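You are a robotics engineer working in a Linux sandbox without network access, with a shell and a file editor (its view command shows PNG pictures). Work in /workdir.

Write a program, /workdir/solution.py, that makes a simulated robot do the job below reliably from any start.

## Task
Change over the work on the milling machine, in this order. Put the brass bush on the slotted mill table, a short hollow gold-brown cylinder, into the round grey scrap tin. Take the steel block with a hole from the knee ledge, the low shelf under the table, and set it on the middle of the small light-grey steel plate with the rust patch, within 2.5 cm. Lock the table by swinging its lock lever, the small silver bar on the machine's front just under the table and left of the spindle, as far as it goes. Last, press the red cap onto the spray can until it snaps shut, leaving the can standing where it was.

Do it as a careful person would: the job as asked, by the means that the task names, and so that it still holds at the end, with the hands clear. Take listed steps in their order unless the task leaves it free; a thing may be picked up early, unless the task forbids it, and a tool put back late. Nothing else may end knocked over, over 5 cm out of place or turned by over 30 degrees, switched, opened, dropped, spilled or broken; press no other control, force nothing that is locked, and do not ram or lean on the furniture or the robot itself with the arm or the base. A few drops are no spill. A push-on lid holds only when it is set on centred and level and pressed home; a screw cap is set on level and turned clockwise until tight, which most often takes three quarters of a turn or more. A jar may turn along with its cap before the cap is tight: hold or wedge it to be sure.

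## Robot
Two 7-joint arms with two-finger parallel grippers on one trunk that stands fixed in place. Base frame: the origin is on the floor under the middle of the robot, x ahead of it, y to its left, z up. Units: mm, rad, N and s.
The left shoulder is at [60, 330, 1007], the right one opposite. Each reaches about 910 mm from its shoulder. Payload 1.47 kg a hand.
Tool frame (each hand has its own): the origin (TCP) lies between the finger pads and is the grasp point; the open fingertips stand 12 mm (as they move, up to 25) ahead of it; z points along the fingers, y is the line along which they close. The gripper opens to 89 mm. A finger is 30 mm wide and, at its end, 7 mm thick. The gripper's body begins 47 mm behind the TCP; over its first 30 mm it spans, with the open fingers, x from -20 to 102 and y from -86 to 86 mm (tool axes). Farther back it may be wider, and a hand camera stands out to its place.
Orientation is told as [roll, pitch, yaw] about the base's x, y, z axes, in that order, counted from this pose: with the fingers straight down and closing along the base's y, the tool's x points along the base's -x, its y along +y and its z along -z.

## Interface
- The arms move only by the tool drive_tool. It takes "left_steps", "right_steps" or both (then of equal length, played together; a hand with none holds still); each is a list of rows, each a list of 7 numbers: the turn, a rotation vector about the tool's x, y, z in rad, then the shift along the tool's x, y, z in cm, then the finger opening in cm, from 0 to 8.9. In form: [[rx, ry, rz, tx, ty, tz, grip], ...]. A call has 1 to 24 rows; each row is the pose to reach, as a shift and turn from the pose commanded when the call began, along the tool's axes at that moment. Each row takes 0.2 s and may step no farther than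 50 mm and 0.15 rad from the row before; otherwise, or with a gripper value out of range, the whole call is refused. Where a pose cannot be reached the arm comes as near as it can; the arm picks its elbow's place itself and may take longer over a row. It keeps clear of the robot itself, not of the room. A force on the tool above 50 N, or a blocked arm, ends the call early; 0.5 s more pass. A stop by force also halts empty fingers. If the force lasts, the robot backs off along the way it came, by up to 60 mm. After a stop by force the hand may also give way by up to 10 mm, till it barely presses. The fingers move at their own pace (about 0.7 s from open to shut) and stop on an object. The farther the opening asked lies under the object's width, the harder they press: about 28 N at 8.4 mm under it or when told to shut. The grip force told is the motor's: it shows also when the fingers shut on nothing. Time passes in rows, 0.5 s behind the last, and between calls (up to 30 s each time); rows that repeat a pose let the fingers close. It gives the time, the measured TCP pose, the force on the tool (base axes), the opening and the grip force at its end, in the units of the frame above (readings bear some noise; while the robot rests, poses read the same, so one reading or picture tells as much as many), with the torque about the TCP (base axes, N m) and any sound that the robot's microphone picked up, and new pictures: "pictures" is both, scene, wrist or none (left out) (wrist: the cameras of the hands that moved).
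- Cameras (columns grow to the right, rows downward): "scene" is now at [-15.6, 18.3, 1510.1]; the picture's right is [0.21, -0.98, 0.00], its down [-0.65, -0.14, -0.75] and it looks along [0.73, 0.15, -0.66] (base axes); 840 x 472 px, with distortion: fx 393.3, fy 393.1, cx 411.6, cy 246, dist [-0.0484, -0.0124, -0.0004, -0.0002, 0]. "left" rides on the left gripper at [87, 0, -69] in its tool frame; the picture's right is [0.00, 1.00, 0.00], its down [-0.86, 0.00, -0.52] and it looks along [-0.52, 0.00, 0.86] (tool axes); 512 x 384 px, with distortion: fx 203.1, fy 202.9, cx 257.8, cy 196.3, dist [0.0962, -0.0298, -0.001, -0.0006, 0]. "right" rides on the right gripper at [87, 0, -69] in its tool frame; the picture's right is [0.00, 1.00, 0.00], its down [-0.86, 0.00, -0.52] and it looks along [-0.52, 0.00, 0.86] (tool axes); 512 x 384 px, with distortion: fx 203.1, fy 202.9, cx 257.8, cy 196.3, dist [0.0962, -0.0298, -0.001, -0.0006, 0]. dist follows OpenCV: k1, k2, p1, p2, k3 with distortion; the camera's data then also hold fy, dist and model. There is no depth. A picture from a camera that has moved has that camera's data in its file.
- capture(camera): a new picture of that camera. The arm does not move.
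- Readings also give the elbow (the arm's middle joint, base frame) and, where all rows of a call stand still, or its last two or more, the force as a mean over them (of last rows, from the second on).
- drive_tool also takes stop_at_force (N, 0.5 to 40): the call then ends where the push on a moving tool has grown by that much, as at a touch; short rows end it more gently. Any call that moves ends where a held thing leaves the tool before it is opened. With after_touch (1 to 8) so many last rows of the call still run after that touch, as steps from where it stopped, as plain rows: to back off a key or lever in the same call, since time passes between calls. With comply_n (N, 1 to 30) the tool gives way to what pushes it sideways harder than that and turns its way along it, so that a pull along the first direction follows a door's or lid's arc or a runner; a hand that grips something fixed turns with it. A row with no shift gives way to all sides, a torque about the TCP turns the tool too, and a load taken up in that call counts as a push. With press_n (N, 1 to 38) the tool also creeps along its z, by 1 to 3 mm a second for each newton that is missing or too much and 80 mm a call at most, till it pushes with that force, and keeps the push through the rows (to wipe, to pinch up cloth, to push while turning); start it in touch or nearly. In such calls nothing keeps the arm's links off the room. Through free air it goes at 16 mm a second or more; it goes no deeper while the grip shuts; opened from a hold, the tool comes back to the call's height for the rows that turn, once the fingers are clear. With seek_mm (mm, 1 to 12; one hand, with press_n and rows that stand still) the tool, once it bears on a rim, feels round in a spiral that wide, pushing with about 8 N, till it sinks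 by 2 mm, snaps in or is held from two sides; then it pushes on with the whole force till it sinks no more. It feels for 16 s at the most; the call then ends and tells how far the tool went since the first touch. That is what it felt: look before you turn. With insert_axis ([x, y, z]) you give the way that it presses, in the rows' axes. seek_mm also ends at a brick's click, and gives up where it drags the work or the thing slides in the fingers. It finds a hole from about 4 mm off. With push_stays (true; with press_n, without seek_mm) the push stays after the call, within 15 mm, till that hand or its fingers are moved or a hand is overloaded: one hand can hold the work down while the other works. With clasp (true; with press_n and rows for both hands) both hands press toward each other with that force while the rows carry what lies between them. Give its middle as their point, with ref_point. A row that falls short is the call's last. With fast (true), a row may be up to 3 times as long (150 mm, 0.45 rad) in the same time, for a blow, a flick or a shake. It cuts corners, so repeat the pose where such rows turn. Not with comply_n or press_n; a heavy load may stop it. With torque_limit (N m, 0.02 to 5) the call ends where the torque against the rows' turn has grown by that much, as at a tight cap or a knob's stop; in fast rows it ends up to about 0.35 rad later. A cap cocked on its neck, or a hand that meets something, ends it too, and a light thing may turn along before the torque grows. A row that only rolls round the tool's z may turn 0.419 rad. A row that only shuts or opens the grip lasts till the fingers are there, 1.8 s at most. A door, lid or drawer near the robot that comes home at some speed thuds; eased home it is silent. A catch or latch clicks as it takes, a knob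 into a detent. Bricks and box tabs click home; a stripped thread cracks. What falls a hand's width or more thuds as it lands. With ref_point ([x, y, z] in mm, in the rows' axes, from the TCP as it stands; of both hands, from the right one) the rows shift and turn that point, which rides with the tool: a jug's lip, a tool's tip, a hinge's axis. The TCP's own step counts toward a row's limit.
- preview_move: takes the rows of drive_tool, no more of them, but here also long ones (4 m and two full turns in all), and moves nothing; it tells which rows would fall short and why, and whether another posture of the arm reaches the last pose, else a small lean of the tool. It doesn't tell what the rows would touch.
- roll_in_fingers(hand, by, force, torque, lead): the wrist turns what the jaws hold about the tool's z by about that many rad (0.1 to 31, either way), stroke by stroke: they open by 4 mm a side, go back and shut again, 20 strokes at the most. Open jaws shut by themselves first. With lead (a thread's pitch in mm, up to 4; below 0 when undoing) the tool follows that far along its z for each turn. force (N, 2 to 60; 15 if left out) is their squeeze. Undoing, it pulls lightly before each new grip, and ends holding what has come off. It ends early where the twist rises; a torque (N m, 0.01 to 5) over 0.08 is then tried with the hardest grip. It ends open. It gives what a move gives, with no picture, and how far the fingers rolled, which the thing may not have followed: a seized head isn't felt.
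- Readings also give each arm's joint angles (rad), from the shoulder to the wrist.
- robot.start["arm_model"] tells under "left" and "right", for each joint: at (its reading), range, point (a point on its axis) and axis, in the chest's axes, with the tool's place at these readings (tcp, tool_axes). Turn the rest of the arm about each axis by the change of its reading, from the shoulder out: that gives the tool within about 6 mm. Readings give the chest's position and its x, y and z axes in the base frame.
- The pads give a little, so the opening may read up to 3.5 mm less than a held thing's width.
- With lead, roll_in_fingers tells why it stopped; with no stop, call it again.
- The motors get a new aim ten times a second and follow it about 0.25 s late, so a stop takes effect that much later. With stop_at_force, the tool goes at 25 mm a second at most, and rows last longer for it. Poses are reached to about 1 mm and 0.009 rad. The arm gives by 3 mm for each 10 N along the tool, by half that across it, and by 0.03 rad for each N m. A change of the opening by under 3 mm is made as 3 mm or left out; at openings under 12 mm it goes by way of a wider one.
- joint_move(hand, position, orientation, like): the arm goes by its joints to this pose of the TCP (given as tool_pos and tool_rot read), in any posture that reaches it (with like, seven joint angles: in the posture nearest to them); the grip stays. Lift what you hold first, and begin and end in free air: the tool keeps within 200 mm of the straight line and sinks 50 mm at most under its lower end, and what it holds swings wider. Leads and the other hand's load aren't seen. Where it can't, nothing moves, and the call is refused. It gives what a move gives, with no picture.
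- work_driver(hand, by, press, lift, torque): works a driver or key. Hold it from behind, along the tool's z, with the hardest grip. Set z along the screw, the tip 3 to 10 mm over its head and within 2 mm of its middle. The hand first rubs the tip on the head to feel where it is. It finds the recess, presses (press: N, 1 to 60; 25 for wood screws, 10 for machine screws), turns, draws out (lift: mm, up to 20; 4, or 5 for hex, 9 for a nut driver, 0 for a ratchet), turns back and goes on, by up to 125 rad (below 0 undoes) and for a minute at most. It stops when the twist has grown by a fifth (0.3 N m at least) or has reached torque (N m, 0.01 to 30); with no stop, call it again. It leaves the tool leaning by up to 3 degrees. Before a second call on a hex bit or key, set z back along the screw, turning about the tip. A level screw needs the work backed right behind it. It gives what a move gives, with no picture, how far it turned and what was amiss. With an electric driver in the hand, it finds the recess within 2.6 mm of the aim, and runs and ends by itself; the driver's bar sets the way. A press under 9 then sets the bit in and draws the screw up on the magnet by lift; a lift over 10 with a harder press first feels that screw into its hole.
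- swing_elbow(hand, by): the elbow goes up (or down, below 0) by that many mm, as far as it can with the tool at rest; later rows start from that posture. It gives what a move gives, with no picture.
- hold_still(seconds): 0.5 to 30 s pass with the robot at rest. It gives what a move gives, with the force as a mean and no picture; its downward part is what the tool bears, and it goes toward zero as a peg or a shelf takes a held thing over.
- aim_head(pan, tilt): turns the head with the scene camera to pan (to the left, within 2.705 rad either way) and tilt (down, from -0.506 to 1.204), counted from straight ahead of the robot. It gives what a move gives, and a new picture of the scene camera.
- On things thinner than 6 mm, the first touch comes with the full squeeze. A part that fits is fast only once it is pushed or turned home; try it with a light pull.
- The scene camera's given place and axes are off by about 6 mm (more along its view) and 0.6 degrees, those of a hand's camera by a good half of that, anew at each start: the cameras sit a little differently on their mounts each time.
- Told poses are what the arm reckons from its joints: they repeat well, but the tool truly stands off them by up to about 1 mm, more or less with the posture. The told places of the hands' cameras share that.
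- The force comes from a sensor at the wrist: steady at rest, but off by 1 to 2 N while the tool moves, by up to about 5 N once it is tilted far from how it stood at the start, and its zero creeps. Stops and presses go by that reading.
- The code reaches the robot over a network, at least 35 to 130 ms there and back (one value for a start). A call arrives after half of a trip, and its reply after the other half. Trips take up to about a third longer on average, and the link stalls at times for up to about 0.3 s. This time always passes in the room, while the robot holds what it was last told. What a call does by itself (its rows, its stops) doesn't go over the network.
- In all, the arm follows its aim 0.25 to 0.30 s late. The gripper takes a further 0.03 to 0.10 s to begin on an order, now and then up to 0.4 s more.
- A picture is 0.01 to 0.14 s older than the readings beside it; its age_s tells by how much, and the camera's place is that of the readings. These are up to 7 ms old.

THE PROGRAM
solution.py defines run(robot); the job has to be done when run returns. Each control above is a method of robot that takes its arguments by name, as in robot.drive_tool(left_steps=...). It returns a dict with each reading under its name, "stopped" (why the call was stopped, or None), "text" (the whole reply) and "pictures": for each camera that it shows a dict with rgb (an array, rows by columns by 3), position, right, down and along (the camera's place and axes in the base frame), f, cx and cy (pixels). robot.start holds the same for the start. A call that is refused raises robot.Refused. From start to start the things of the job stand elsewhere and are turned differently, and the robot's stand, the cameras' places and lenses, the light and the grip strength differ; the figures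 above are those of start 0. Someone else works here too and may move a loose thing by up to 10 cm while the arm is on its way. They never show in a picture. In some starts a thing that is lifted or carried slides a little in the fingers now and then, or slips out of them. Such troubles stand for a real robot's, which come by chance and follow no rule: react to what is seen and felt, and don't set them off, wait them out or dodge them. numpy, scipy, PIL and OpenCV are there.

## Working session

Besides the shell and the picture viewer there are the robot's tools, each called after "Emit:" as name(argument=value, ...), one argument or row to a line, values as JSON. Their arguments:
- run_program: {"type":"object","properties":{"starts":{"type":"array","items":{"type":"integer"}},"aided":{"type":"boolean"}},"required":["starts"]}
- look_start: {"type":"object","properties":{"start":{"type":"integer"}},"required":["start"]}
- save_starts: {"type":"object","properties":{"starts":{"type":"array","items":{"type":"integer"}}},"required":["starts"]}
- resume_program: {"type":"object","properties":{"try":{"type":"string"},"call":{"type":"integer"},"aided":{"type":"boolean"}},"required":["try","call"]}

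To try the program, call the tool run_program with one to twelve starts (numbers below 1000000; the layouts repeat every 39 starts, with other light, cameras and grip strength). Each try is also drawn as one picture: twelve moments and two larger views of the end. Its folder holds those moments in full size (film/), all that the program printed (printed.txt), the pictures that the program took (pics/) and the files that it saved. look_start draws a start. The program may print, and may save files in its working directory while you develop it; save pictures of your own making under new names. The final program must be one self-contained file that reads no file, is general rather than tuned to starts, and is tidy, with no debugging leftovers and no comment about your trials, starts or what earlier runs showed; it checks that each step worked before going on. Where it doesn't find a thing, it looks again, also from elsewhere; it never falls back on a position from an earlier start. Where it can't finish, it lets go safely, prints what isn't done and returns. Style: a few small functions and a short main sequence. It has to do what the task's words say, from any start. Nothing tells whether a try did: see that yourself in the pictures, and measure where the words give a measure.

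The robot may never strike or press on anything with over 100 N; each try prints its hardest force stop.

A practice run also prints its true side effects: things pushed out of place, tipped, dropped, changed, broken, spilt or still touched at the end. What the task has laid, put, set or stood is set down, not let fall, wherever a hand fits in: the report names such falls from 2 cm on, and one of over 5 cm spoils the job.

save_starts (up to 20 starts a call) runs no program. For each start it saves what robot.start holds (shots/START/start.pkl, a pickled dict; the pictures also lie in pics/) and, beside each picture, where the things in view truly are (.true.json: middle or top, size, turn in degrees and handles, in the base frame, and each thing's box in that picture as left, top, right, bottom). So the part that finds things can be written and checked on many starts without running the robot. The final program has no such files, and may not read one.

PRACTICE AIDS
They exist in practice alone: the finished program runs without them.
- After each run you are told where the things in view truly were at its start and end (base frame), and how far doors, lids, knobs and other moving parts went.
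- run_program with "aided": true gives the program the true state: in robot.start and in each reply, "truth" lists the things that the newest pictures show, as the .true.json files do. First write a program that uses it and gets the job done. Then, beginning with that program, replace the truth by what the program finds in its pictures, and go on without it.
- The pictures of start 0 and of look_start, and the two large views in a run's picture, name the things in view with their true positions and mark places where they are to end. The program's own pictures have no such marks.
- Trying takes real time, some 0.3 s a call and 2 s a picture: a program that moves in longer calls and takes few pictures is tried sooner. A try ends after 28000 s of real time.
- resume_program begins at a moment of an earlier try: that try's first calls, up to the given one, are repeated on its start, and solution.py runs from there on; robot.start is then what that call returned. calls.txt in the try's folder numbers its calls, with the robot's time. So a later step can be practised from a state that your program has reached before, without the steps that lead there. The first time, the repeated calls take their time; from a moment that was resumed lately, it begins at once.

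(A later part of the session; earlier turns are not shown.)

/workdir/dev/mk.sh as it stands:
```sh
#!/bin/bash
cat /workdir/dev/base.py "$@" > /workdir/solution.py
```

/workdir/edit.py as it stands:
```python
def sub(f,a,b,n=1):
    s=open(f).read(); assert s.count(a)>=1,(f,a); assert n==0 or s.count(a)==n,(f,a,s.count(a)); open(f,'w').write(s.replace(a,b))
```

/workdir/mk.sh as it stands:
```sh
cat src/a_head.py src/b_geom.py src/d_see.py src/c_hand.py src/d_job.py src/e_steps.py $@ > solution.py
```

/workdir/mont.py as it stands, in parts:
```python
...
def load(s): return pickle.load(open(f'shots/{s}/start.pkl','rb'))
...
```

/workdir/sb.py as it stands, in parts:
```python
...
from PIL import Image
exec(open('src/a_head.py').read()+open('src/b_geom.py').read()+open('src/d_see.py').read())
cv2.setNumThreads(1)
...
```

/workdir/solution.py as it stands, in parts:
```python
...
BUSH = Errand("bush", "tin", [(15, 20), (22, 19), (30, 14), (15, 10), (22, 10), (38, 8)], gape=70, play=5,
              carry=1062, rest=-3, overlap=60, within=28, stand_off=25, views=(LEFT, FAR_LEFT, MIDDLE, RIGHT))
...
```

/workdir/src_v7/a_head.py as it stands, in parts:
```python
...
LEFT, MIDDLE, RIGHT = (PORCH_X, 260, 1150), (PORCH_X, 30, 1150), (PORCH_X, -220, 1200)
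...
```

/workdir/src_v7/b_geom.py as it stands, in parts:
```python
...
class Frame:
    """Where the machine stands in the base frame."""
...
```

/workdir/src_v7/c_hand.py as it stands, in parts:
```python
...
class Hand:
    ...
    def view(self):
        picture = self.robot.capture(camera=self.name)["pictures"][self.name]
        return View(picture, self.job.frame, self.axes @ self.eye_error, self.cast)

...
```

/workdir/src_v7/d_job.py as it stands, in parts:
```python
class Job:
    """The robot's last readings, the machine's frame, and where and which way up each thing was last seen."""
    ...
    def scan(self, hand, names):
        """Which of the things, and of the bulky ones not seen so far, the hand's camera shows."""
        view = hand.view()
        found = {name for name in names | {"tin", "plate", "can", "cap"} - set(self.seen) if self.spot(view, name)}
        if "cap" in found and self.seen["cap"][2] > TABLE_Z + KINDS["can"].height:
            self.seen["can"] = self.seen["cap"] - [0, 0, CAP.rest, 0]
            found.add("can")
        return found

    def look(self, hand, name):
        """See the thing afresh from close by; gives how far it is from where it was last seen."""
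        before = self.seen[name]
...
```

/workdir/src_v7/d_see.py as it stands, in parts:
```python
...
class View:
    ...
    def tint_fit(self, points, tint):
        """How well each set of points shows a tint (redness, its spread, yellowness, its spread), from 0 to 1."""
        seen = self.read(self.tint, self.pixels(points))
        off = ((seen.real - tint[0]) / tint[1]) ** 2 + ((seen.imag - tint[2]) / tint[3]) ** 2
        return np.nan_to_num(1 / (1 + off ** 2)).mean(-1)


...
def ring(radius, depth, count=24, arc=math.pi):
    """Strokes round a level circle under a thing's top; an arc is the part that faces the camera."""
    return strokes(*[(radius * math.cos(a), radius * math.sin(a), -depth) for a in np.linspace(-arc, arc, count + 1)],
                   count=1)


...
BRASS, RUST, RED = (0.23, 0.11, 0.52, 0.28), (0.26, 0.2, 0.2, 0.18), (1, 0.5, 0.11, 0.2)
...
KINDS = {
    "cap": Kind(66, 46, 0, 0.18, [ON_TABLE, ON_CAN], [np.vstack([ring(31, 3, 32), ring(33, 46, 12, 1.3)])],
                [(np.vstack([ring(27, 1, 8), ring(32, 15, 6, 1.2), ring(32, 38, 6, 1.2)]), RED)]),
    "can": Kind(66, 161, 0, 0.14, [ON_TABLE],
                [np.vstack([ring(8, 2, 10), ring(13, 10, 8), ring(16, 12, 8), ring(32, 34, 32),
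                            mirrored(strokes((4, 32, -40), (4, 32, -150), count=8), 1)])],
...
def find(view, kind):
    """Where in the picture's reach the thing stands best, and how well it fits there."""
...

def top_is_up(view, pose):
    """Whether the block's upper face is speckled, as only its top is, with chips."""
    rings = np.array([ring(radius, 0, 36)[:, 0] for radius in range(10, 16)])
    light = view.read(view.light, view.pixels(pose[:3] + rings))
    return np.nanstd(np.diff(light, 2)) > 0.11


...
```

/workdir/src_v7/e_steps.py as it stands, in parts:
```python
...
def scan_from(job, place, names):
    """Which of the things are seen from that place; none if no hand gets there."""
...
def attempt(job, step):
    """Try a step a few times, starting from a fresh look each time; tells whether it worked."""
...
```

View /workdir/v/a.png

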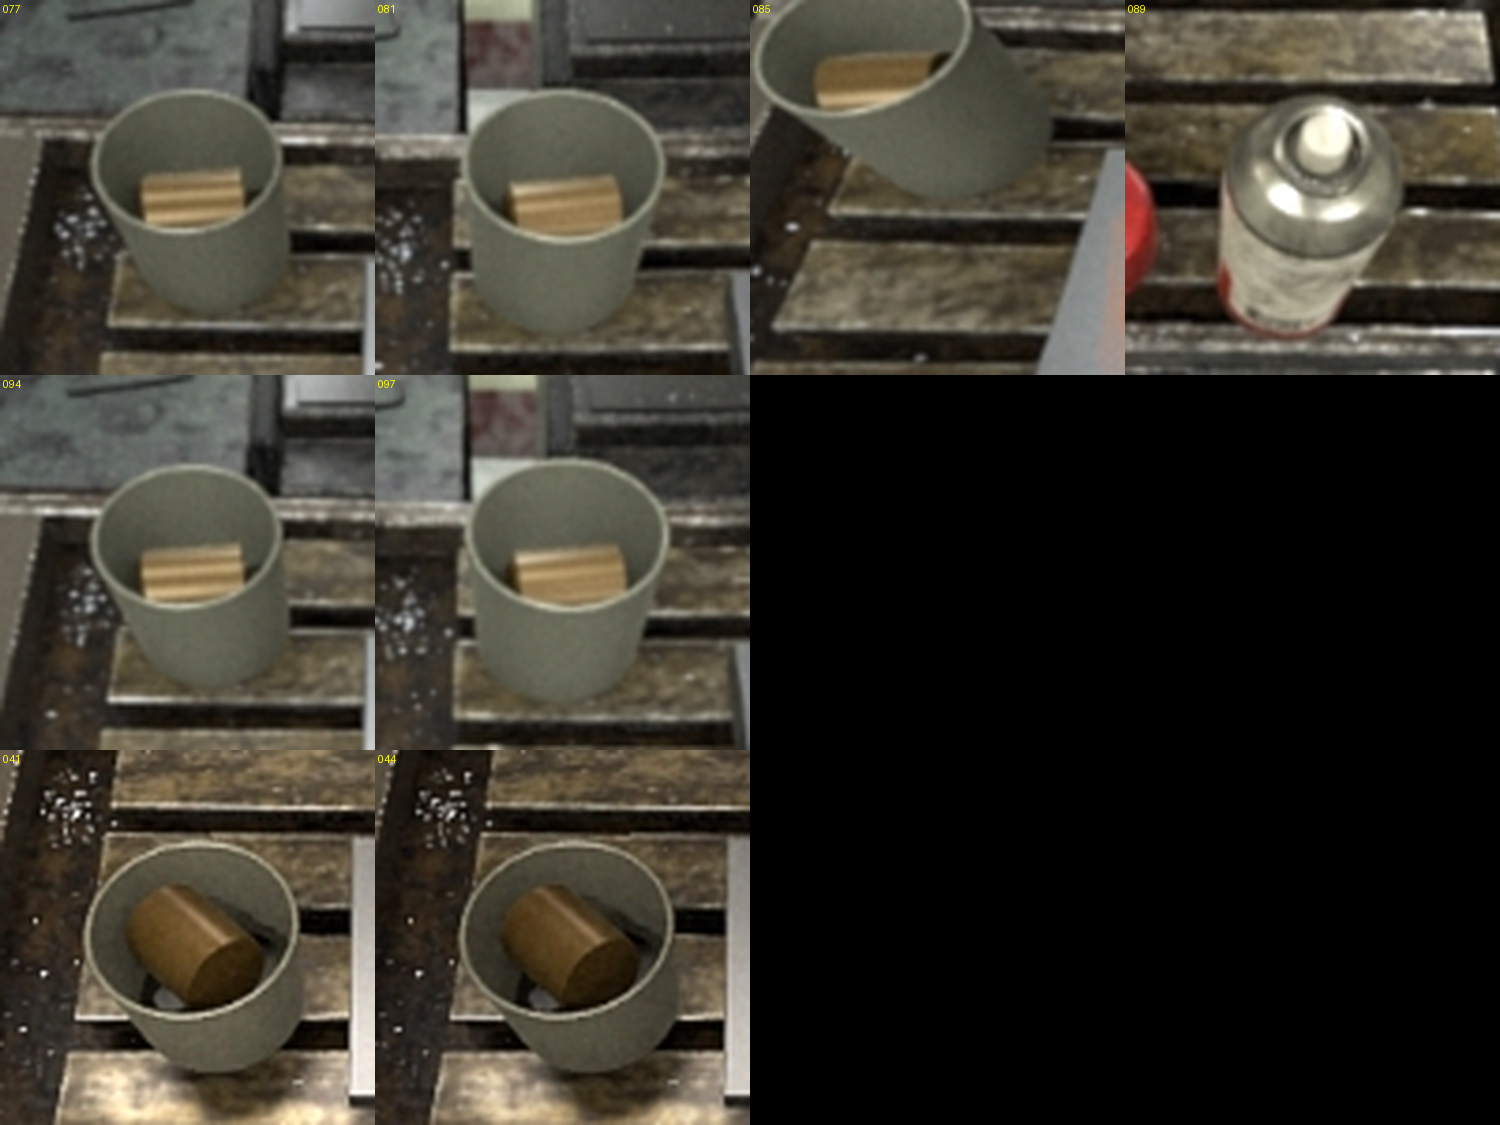

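```bash
cd /workdir && export OMP_NUM_THREADS=1 && nproc && cat > tinb.py <<'E'
import sys,glob,sb,json,numpy as np,multiprocessing as mp
def one(r):
    out=[]
    try:
        for p in sorted(glob.glob(r+'/pics/*.png'))[5:]:
            if 'scene' in p: continue
            j=json.load(open(p[:-4]+'.json'))
            if j['position'][2]<1225 or j['position'][2]>1280: continue
            v=sb.view(r,p)
            if not(abs(v.eye[0]+250)<25 and v.eye[1]>200): continue
            pose,f=sb.find(v,sb.KINDS['tin'])
            if f<0.3: continue
            mouth=np.vstack([sb.ring(radius,0,radius)[:,0] for radius in range(4,40,4)])
            out.append(round(float(v.tint_fit(pose[:3]+mouth,sb.BRASS)),2))
            if len(out)>=4: break
    except Exception as e: out.append(repr(e))
    return r[5:],out
if __name__=='__main__':
    runs=sorted(sum([glob.glob(f'runs/{n}_*') for n in('038','039','040','048','049','057')],[]))
    with mp.Pool(4) as p: res=p.map(one,runs)
    print('; '.join(f'{r[9:]} {o}' for r,o in res))
E
time python tinb.py
```

```text
1
400 [0.03, 0.03, 0.33, 0.34]; 401 [0.03, 0.34, 0.34, 0.34]; 402 [0.03, 0.34, 0.34, 0.34]; 403 [0.03, 0.33, 0.33, 0.33]; 404 [0.03, 0.32, 0.32, 0.31]; 405 [0.03, 0.31, 0.31, 0.32]; 406 [0.03, 0.37, 0.38, 0.36]; 407 [0.02, 0.32, 0.33, 0.33]; 408 [0.03, 0.33, 0.32, 0.32]; 409 [0.03, 0.34, 0.35, 0.34]; 410 [0.03, 0.35, 0.36, 0.35]; 412 [0.03, 0.33, 0.32, 0.33]; 411 [0.03, 0.35, 0.35, 0.35]; 413 [0.03, 0.31, 0.31, 0.31]; 414 [0.03, 0.32, 0.33, 0.32]; 415 [0.03, 0.31, 0.3, 0.31]; 416 [0.02, 0.32, 0.33, 0.32]; 417 [0.03, 0.03, 0.33, 0.35]; 418 [0.03, 0.36, 0.37, 0.37]; 419 [0.03, 0.34, 0.35, 0.34]; 420 [0.03, 0.36, 0.36, 0.35]; 421 [0.03, 0.31, 0.32, 0.32]; 422 [0.03, 0.33, 0.33, 0.32]; 423 [0.03, 0.33, 0.33, 0.32]; 424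 [0.03, 0.35, 0.36, 0.35]; 425 [0.03, 0.31, 0.32, 0.32]; 426 [0.03, 0.35, 0.35, 0.34]; 427 [0.03, 0.38, 0.38, 0.35]; 428 [0.03, 0.37, 0.36, 0.37]; 429 [0.03, 0.33, 0.33, 0.33]; 430 [0.03, 0.32, 0.31, 0.31]; 431 [0.03, 0.33, 0.33, 0.34]; 432 [0.03, 0.34, 0.34, 0.34]; 433 [0.03, 0.38, 0.38, 0.38]; 434 [0.03, 0.33, 0.33, 0.33]; 435 [0.03, 0.32, 0.32, 0.32]; 436 [0.03, 0.33, 0.33, 0.35]; 437 [0.02, 0.32, 0.33, 0.32]; 438 [0.03, 0.35, 0.35, 0.35]; 439 [0.03, 0.32, 0.32, 0.33]; 440 [0.03, 0.34, 0.34, 0.34]; 441 [0.03, 0.35, 0.34, 0.34]; 442 [0.03, 0.33, 0.33, 0.33]; 443 [0.03, 0.32, 0.31, 0.32]; 444 [0.03, 0.31, 0.32, 0.32]; 445 [0.03, 0.34, 0.35, 0.35]; 446 [0.03, 0.32, 0.32, 0.32]; 447 [0.03, 0.31, 0.31, 0.32]; 448 [0.03, 0.35, 0.35, 0.35]; 449 [0.03, 0.38, 0.38, 0.39]; 450 [0.03, 0.33, 0.32, 0.33]; 451 [0.03, 0.35, 0.36, 0.35]; 452 [0.03, 0.32, 0.32, 0.33]; 453 [0.02, 0.33, 0.31, 0.33]; 454 [0.03, 0.31, 0.3, 0.31]; 455 [0.02, 0.4, 0.41, 0.4]; 456 [0.03, 0.31, 0.32, 0.32]; 457 [0.02, 0.02, 0.17, 0.18]; 458 [0.03, 0.35, 0.34, 0.35]; 459 [0.03, 0.33, 0.33, 0.33]; 460 [0.03, 0.32, 0.32, 0.32]; 461 [0.03, 0.33, 0.34, 0.35]; 462 [0.03, 0.34, 0.34, 0.33]; 463 [0.03, 0.35, 0.36, 0.36]; 464 [0.03, 0.34, 0.35, 0.35]; 465 [0.03, 0.34, 0.34, 0.34]
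real	1m50.057s
user	3m27.450s
sys	0m7.796s
```

```bash
cd /workdir && python - <<'E'
from edit import sub
sub('src/d_see.py','''def top_is_up(view, pose):''','''def holds_brass(view, tin):
    """Whether brass shows through the tin's mouth, however the bush lies in there."""
    mouth = np.vstack([ring(radius, 0, radius)[:, 0] for radius in range(4, 40, 4)])
    return view.tint_fit(tin[:3] + mouth, BRASS) > 0.08


def top_is_up(view, pose):''')
sub('src/d_job.py','''            found.add("can")
''','''            found.add("can")
        if "tin" in found and holds_brass(view, self.seen["tin"]):
            self.seen["bush"] = self.seen["tin"] + [0, 0, BUSH.rest, 0]
            found.add("bush")
''')
E
sh mk.sh && cp solution.py final_v6.py && rm -rf src_v8 && cp -r src src_v8 && awk 'length>120' solution.py | wc -l && diff final_v5.py solution.py; export OMP_NUM_THREADS=1; python - <<'E'
import sb,glob
r='runs/057_start457'
for n in('019','042','077','081','085'):
    v=sb.view(r,glob.glob(f'{r}/pics/{n}_*.png')[0]); p,f=sb.find(v,sb.KINDS['tin']); print(n,round(float(f),2),sb.holds_brass(v,p))
E
```

```text
0
393a394,399
> def holds_brass(view, tin):
>     """Whether brass shows through the tin's mouth, however the bush lies in there."""
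>     mouth = np.vstack([ring(radius, 0, radius)[:, 0] for radius in range(4, 40, 4)])
>     return view.tint_fit(tin[:3] + mouth, BRASS) > 0.08
> 
> 
650a657,659
>         if "tin" in found and holds_brass(view, self.seen["tin"]):
>             self.seen["bush"] = self.seen["tin"] + [0, 0, BUSH.rest, 0]
>             found.add("bush")
019 0.52 False
042 0.55 False
077 0.53 True
081 0.49 True
085 0.14 True
```

Emit:
run_program(
  starts=[457],
)

```text
start 457: the program ran to its end; ended at 264 s after 155 calls; force stops 0; side effects: none; picture: runs/058_start457/film.png
truly, at the start (base frame, mm): blind bush middle [665.0, 303.0, 978.0], turned -90.0 degrees; scrap tin middle [751.0, 433.0, 970.0], turned 21.0 degrees; half-chamfered steel block middle [492.0, 215.0, 746.0], turned -76.0 degrees; steel plate middle [665.0, 303.0, 948.0], turned -90.0 degrees; table lock lever middle [570.0, 215.0, 815.0], turned to 0.0 degrees (shut 0.0, open 70.0); penetrating oil can middle [587.0, -176.0, 1021.0], turned 140.0 degrees; mains switch middle [558.0, 25.0, 1422.0], turned to 90.0 degrees (shut 0.0, open 90.0); speed dial middle [558.0, 25.0, 1475.0], turned to 0.0 degrees (shut -50.0, open 50.0); lid middle [605.0, -80.0, 963.0], turned -90.0 degrees; stop button middle [561.0, -5.0, 1540.0], slid to -0.0 (shut 0.0, open 5.0); start button middle [561.0, 55.0, 1540.0], slid to -0.0 (shut 0.0, open 5.0); spindle middle [725.0, 80.0, 1168.0], turned to 0.0 degrees (shut 0.0, open 360.0); quill middle [725.0, 80.0, 1292.0], slid to -0.0 (shut 0.0, open 60.0)
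truly, at the end (base frame, mm): blind bush middle [754.0, 430.0, 974.0], turned -76.0 degrees; scrap tin middle [752.0, 431.0, 970.0], turned 20.0 degrees; half-chamfered steel block middle [664.0, 301.0, 974.0], turned -93.0 degrees; steel plate middle [665.0, 303.0, 948.0], turned -90.0 degrees; table lock lever middle [570.0, 222.0, 806.0], turned to 70.0 degrees (shut 0.0, open 70.0); penetrating oil can middle [586.0, -176.0, 1021.0], turned 140.0 degrees; raw steel block middle [285.0, -790.0, 922.0], turned -98.0 degrees; raw steel block middle [373.0, -790.0, 922.0], turned -89.0 degrees; green tray middle [50.0, -870.0, 914.0], turned -89.0 degrees; red tray middle [330.0, -870.0, 914.0], turned -91.0 degrees; plug gauge middle [-126.0, -799.0, 908.0], turned -75.0 degrees
truly, parts that move: table lock lever turns from 0 (shut) to 70 (open) degrees: 0 at the start, 0 to 70 on the way, 70 at the end; mains switch turns from 0 (shut) to 90 (open) degrees: 90 at the start, 90 to 90 on the way, 90 at the end; speed dial turns from -50 (shut) to 50 (open) degrees: 0 at the start, 0 to 0 on the way, 0 at the end; stop button slides from 0 (shut) to 5 (open) mm: -0 at the start, -0 to -0 on the way, -0 at the end; start button slides from 0 (shut) to 5 (open) mm: -0 at the start, -0 to -0 on the way, -0 at the end; spindle turns from 0 (shut) to 360 (open) degrees: 0 at the start, 0 to 0 on the way, 0 at the end; quill slides from 0 (shut) to 60 (open) mm: -0 at the start, -0 to -0 on the way, -0 at the end; saddle lock lever turns from 0 (shut) to 70 (open) degrees: 0 at the start, 0 to 0 on the way, 0 at the end
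All done.
```

Emit:
save_starts(
  starts=[457],
)

```text
shots/457: start.pkl, pics/000_scene.true.json, pics/000_right.true.json, pics/000_left.true.json
```

```bash
cd /workdir && sed -n 52,70p runs/057_start457/calls.txt | tr '\n' ';' && cat > dev/res3.py <<'E'


import pickle
class Proxy:
    def __init__(s,robot,start): s._r=robot; s.start=start
    def __getattr__(s,k): return getattr(s._r,k)
def run(robot):
    job=Job(Proxy(robot,pickle.load(open('/workdir/shots/457/start.pkl','rb')))); job.reply=robot.start
    job.frame=Frame(*pickle.load(open('/workdir/v/cache_057_start457.pkl','rb'))[1]); job.touched={'bush'}
    job.hands[1].parked=True
    scan_from(job, RIGHT, set())
    print([attempt(job,s) for s in (scrap_bush,set_block,lock_table,cap_can,park)])
E
sh mk.sh dev/res3.py
```

```text
52 99.2 s drive_tool;53 100.8 s drive_tool;54 102.8 s drive_tool;55 104.6 s joint_move;56 106.9 s joint_move;57 109.3 s joint_move;58 111.0 s joint_move;59 112.2 s joint_move;60 114.0 s drive_tool;61 114.1 s capture;62 116.7 s joint_move;63 118.1 s drive_tool;64 118.2 s capture;65 120.7 s joint_move;66 122.5 s joint_move;67 123.9 s drive_tool;68 124.0 s capture;69 127.4 s joint_move;70 129.6 s drive_tool;
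```

Emit:
resume_program(
  try="057_start457",
  call=70,
)

```text
start 457: the program ran to its end; ended at 329 s after 122 calls; force stops 0; side effects: none; picture: runs/060_start457/film.png
truly, at the start (base frame, mm): blind bush middle [665.0, 303.0, 978.0], turned -90.0 degrees; scrap tin middle [751.0, 433.0, 970.0], turned 21.0 degrees; half-chamfered steel block middle [492.0, 215.0, 746.0], turned -76.0 degrees; steel plate middle [665.0, 303.0, 948.0], turned -90.0 degrees; table lock lever middle [570.0, 215.0, 815.0], turned to 0.0 degrees (shut 0.0, open 70.0); penetrating oil can middle [587.0, -176.0, 1021.0], turned 140.0 degrees; mains switch middle [558.0, 25.0, 1422.0], turned to 90.0 degrees (shut 0.0, open 90.0); speed dial middle [558.0, 25.0, 1475.0], turned to 0.0 degrees (shut -50.0, open 50.0); lid middle [605.0, -80.0, 963.0], turned -90.0 degrees; stop button middle [561.0, -5.0, 1540.0], slid to -0.0 (shut 0.0, open 5.0); start button middle [561.0, 55.0, 1540.0], slid to -0.0 (shut 0.0, open 5.0); spindle middle [725.0, 80.0, 1168.0], turned to 0.0 degrees (shut 0.0, open 360.0); quill middle [725.0, 80.0, 1292.0], slid to -0.0 (shut 0.0, open 60.0)
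truly, at the end (base frame, mm): blind bush middle [744.0, 434.0, 973.0], turned -170.0 degrees; scrap tin middle [754.0, 435.0, 970.0], turned 20.0 degrees; half-chamfered steel block middle [664.0, 302.0, 974.0], turned -93.0 degrees; steel plate middle [665.0, 303.0, 948.0], turned -90.0 degrees; table lock lever middle [570.0, 222.0, 806.0], turned to 70.0 degrees (shut 0.0, open 70.0); penetrating oil can middle [586.0, -176.0, 1021.0], turned 140.0 degrees; raw steel block middle [373.0, -790.0, 922.0], turned -89.0 degrees; green tray middle [50.0, -870.0, 914.0], turned -89.0 degrees; red tray middle [330.0, -870.0, 914.0], turned -91.0 degrees; plug gauge middle [-126.0, -799.0, 908.0], turned -75.0 degrees
truly, parts that move: table lock lever turns from 0 (shut) to 70 (open) degrees: 0 at the start, 0 to 70 on the way, 70 at the end; mains switch turns from 0 (shut) to 90 (open) degrees: 90 at the start, 90 to 90 on the way, 90 at the end; speed dial turns from -50 (shut) to 50 (open) degrees: 0 at the start, 0 to 0 on the way, 0 at the end; stop button slides from 0 (shut) to 5 (open) mm: -0 at the start, -0 to -0 on the way, -0 at the end; start button slides from 0 (shut) to 5 (open) mm: -0 at the start, -0 to -0 on the way, -0 at the end; spindle turns from 0 (shut) to 360 (open) degrees: 0 at the start, 0 to 0 on the way, 0 at the end; quill slides from 0 (shut) to 60 (open) mm: -0 at the start, -0 to -0 on the way, -0 at the end; saddle lock lever turns from 0 (shut) to 70 (open) degrees: 0 at the start, 0 to 0 on the way, 0 at the end
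[True, True, True, True, True]
```

```bash
cd /workdir && sh mk.sh && cmp solution.py final_v6.py && echo clean
```

```text
clean
```

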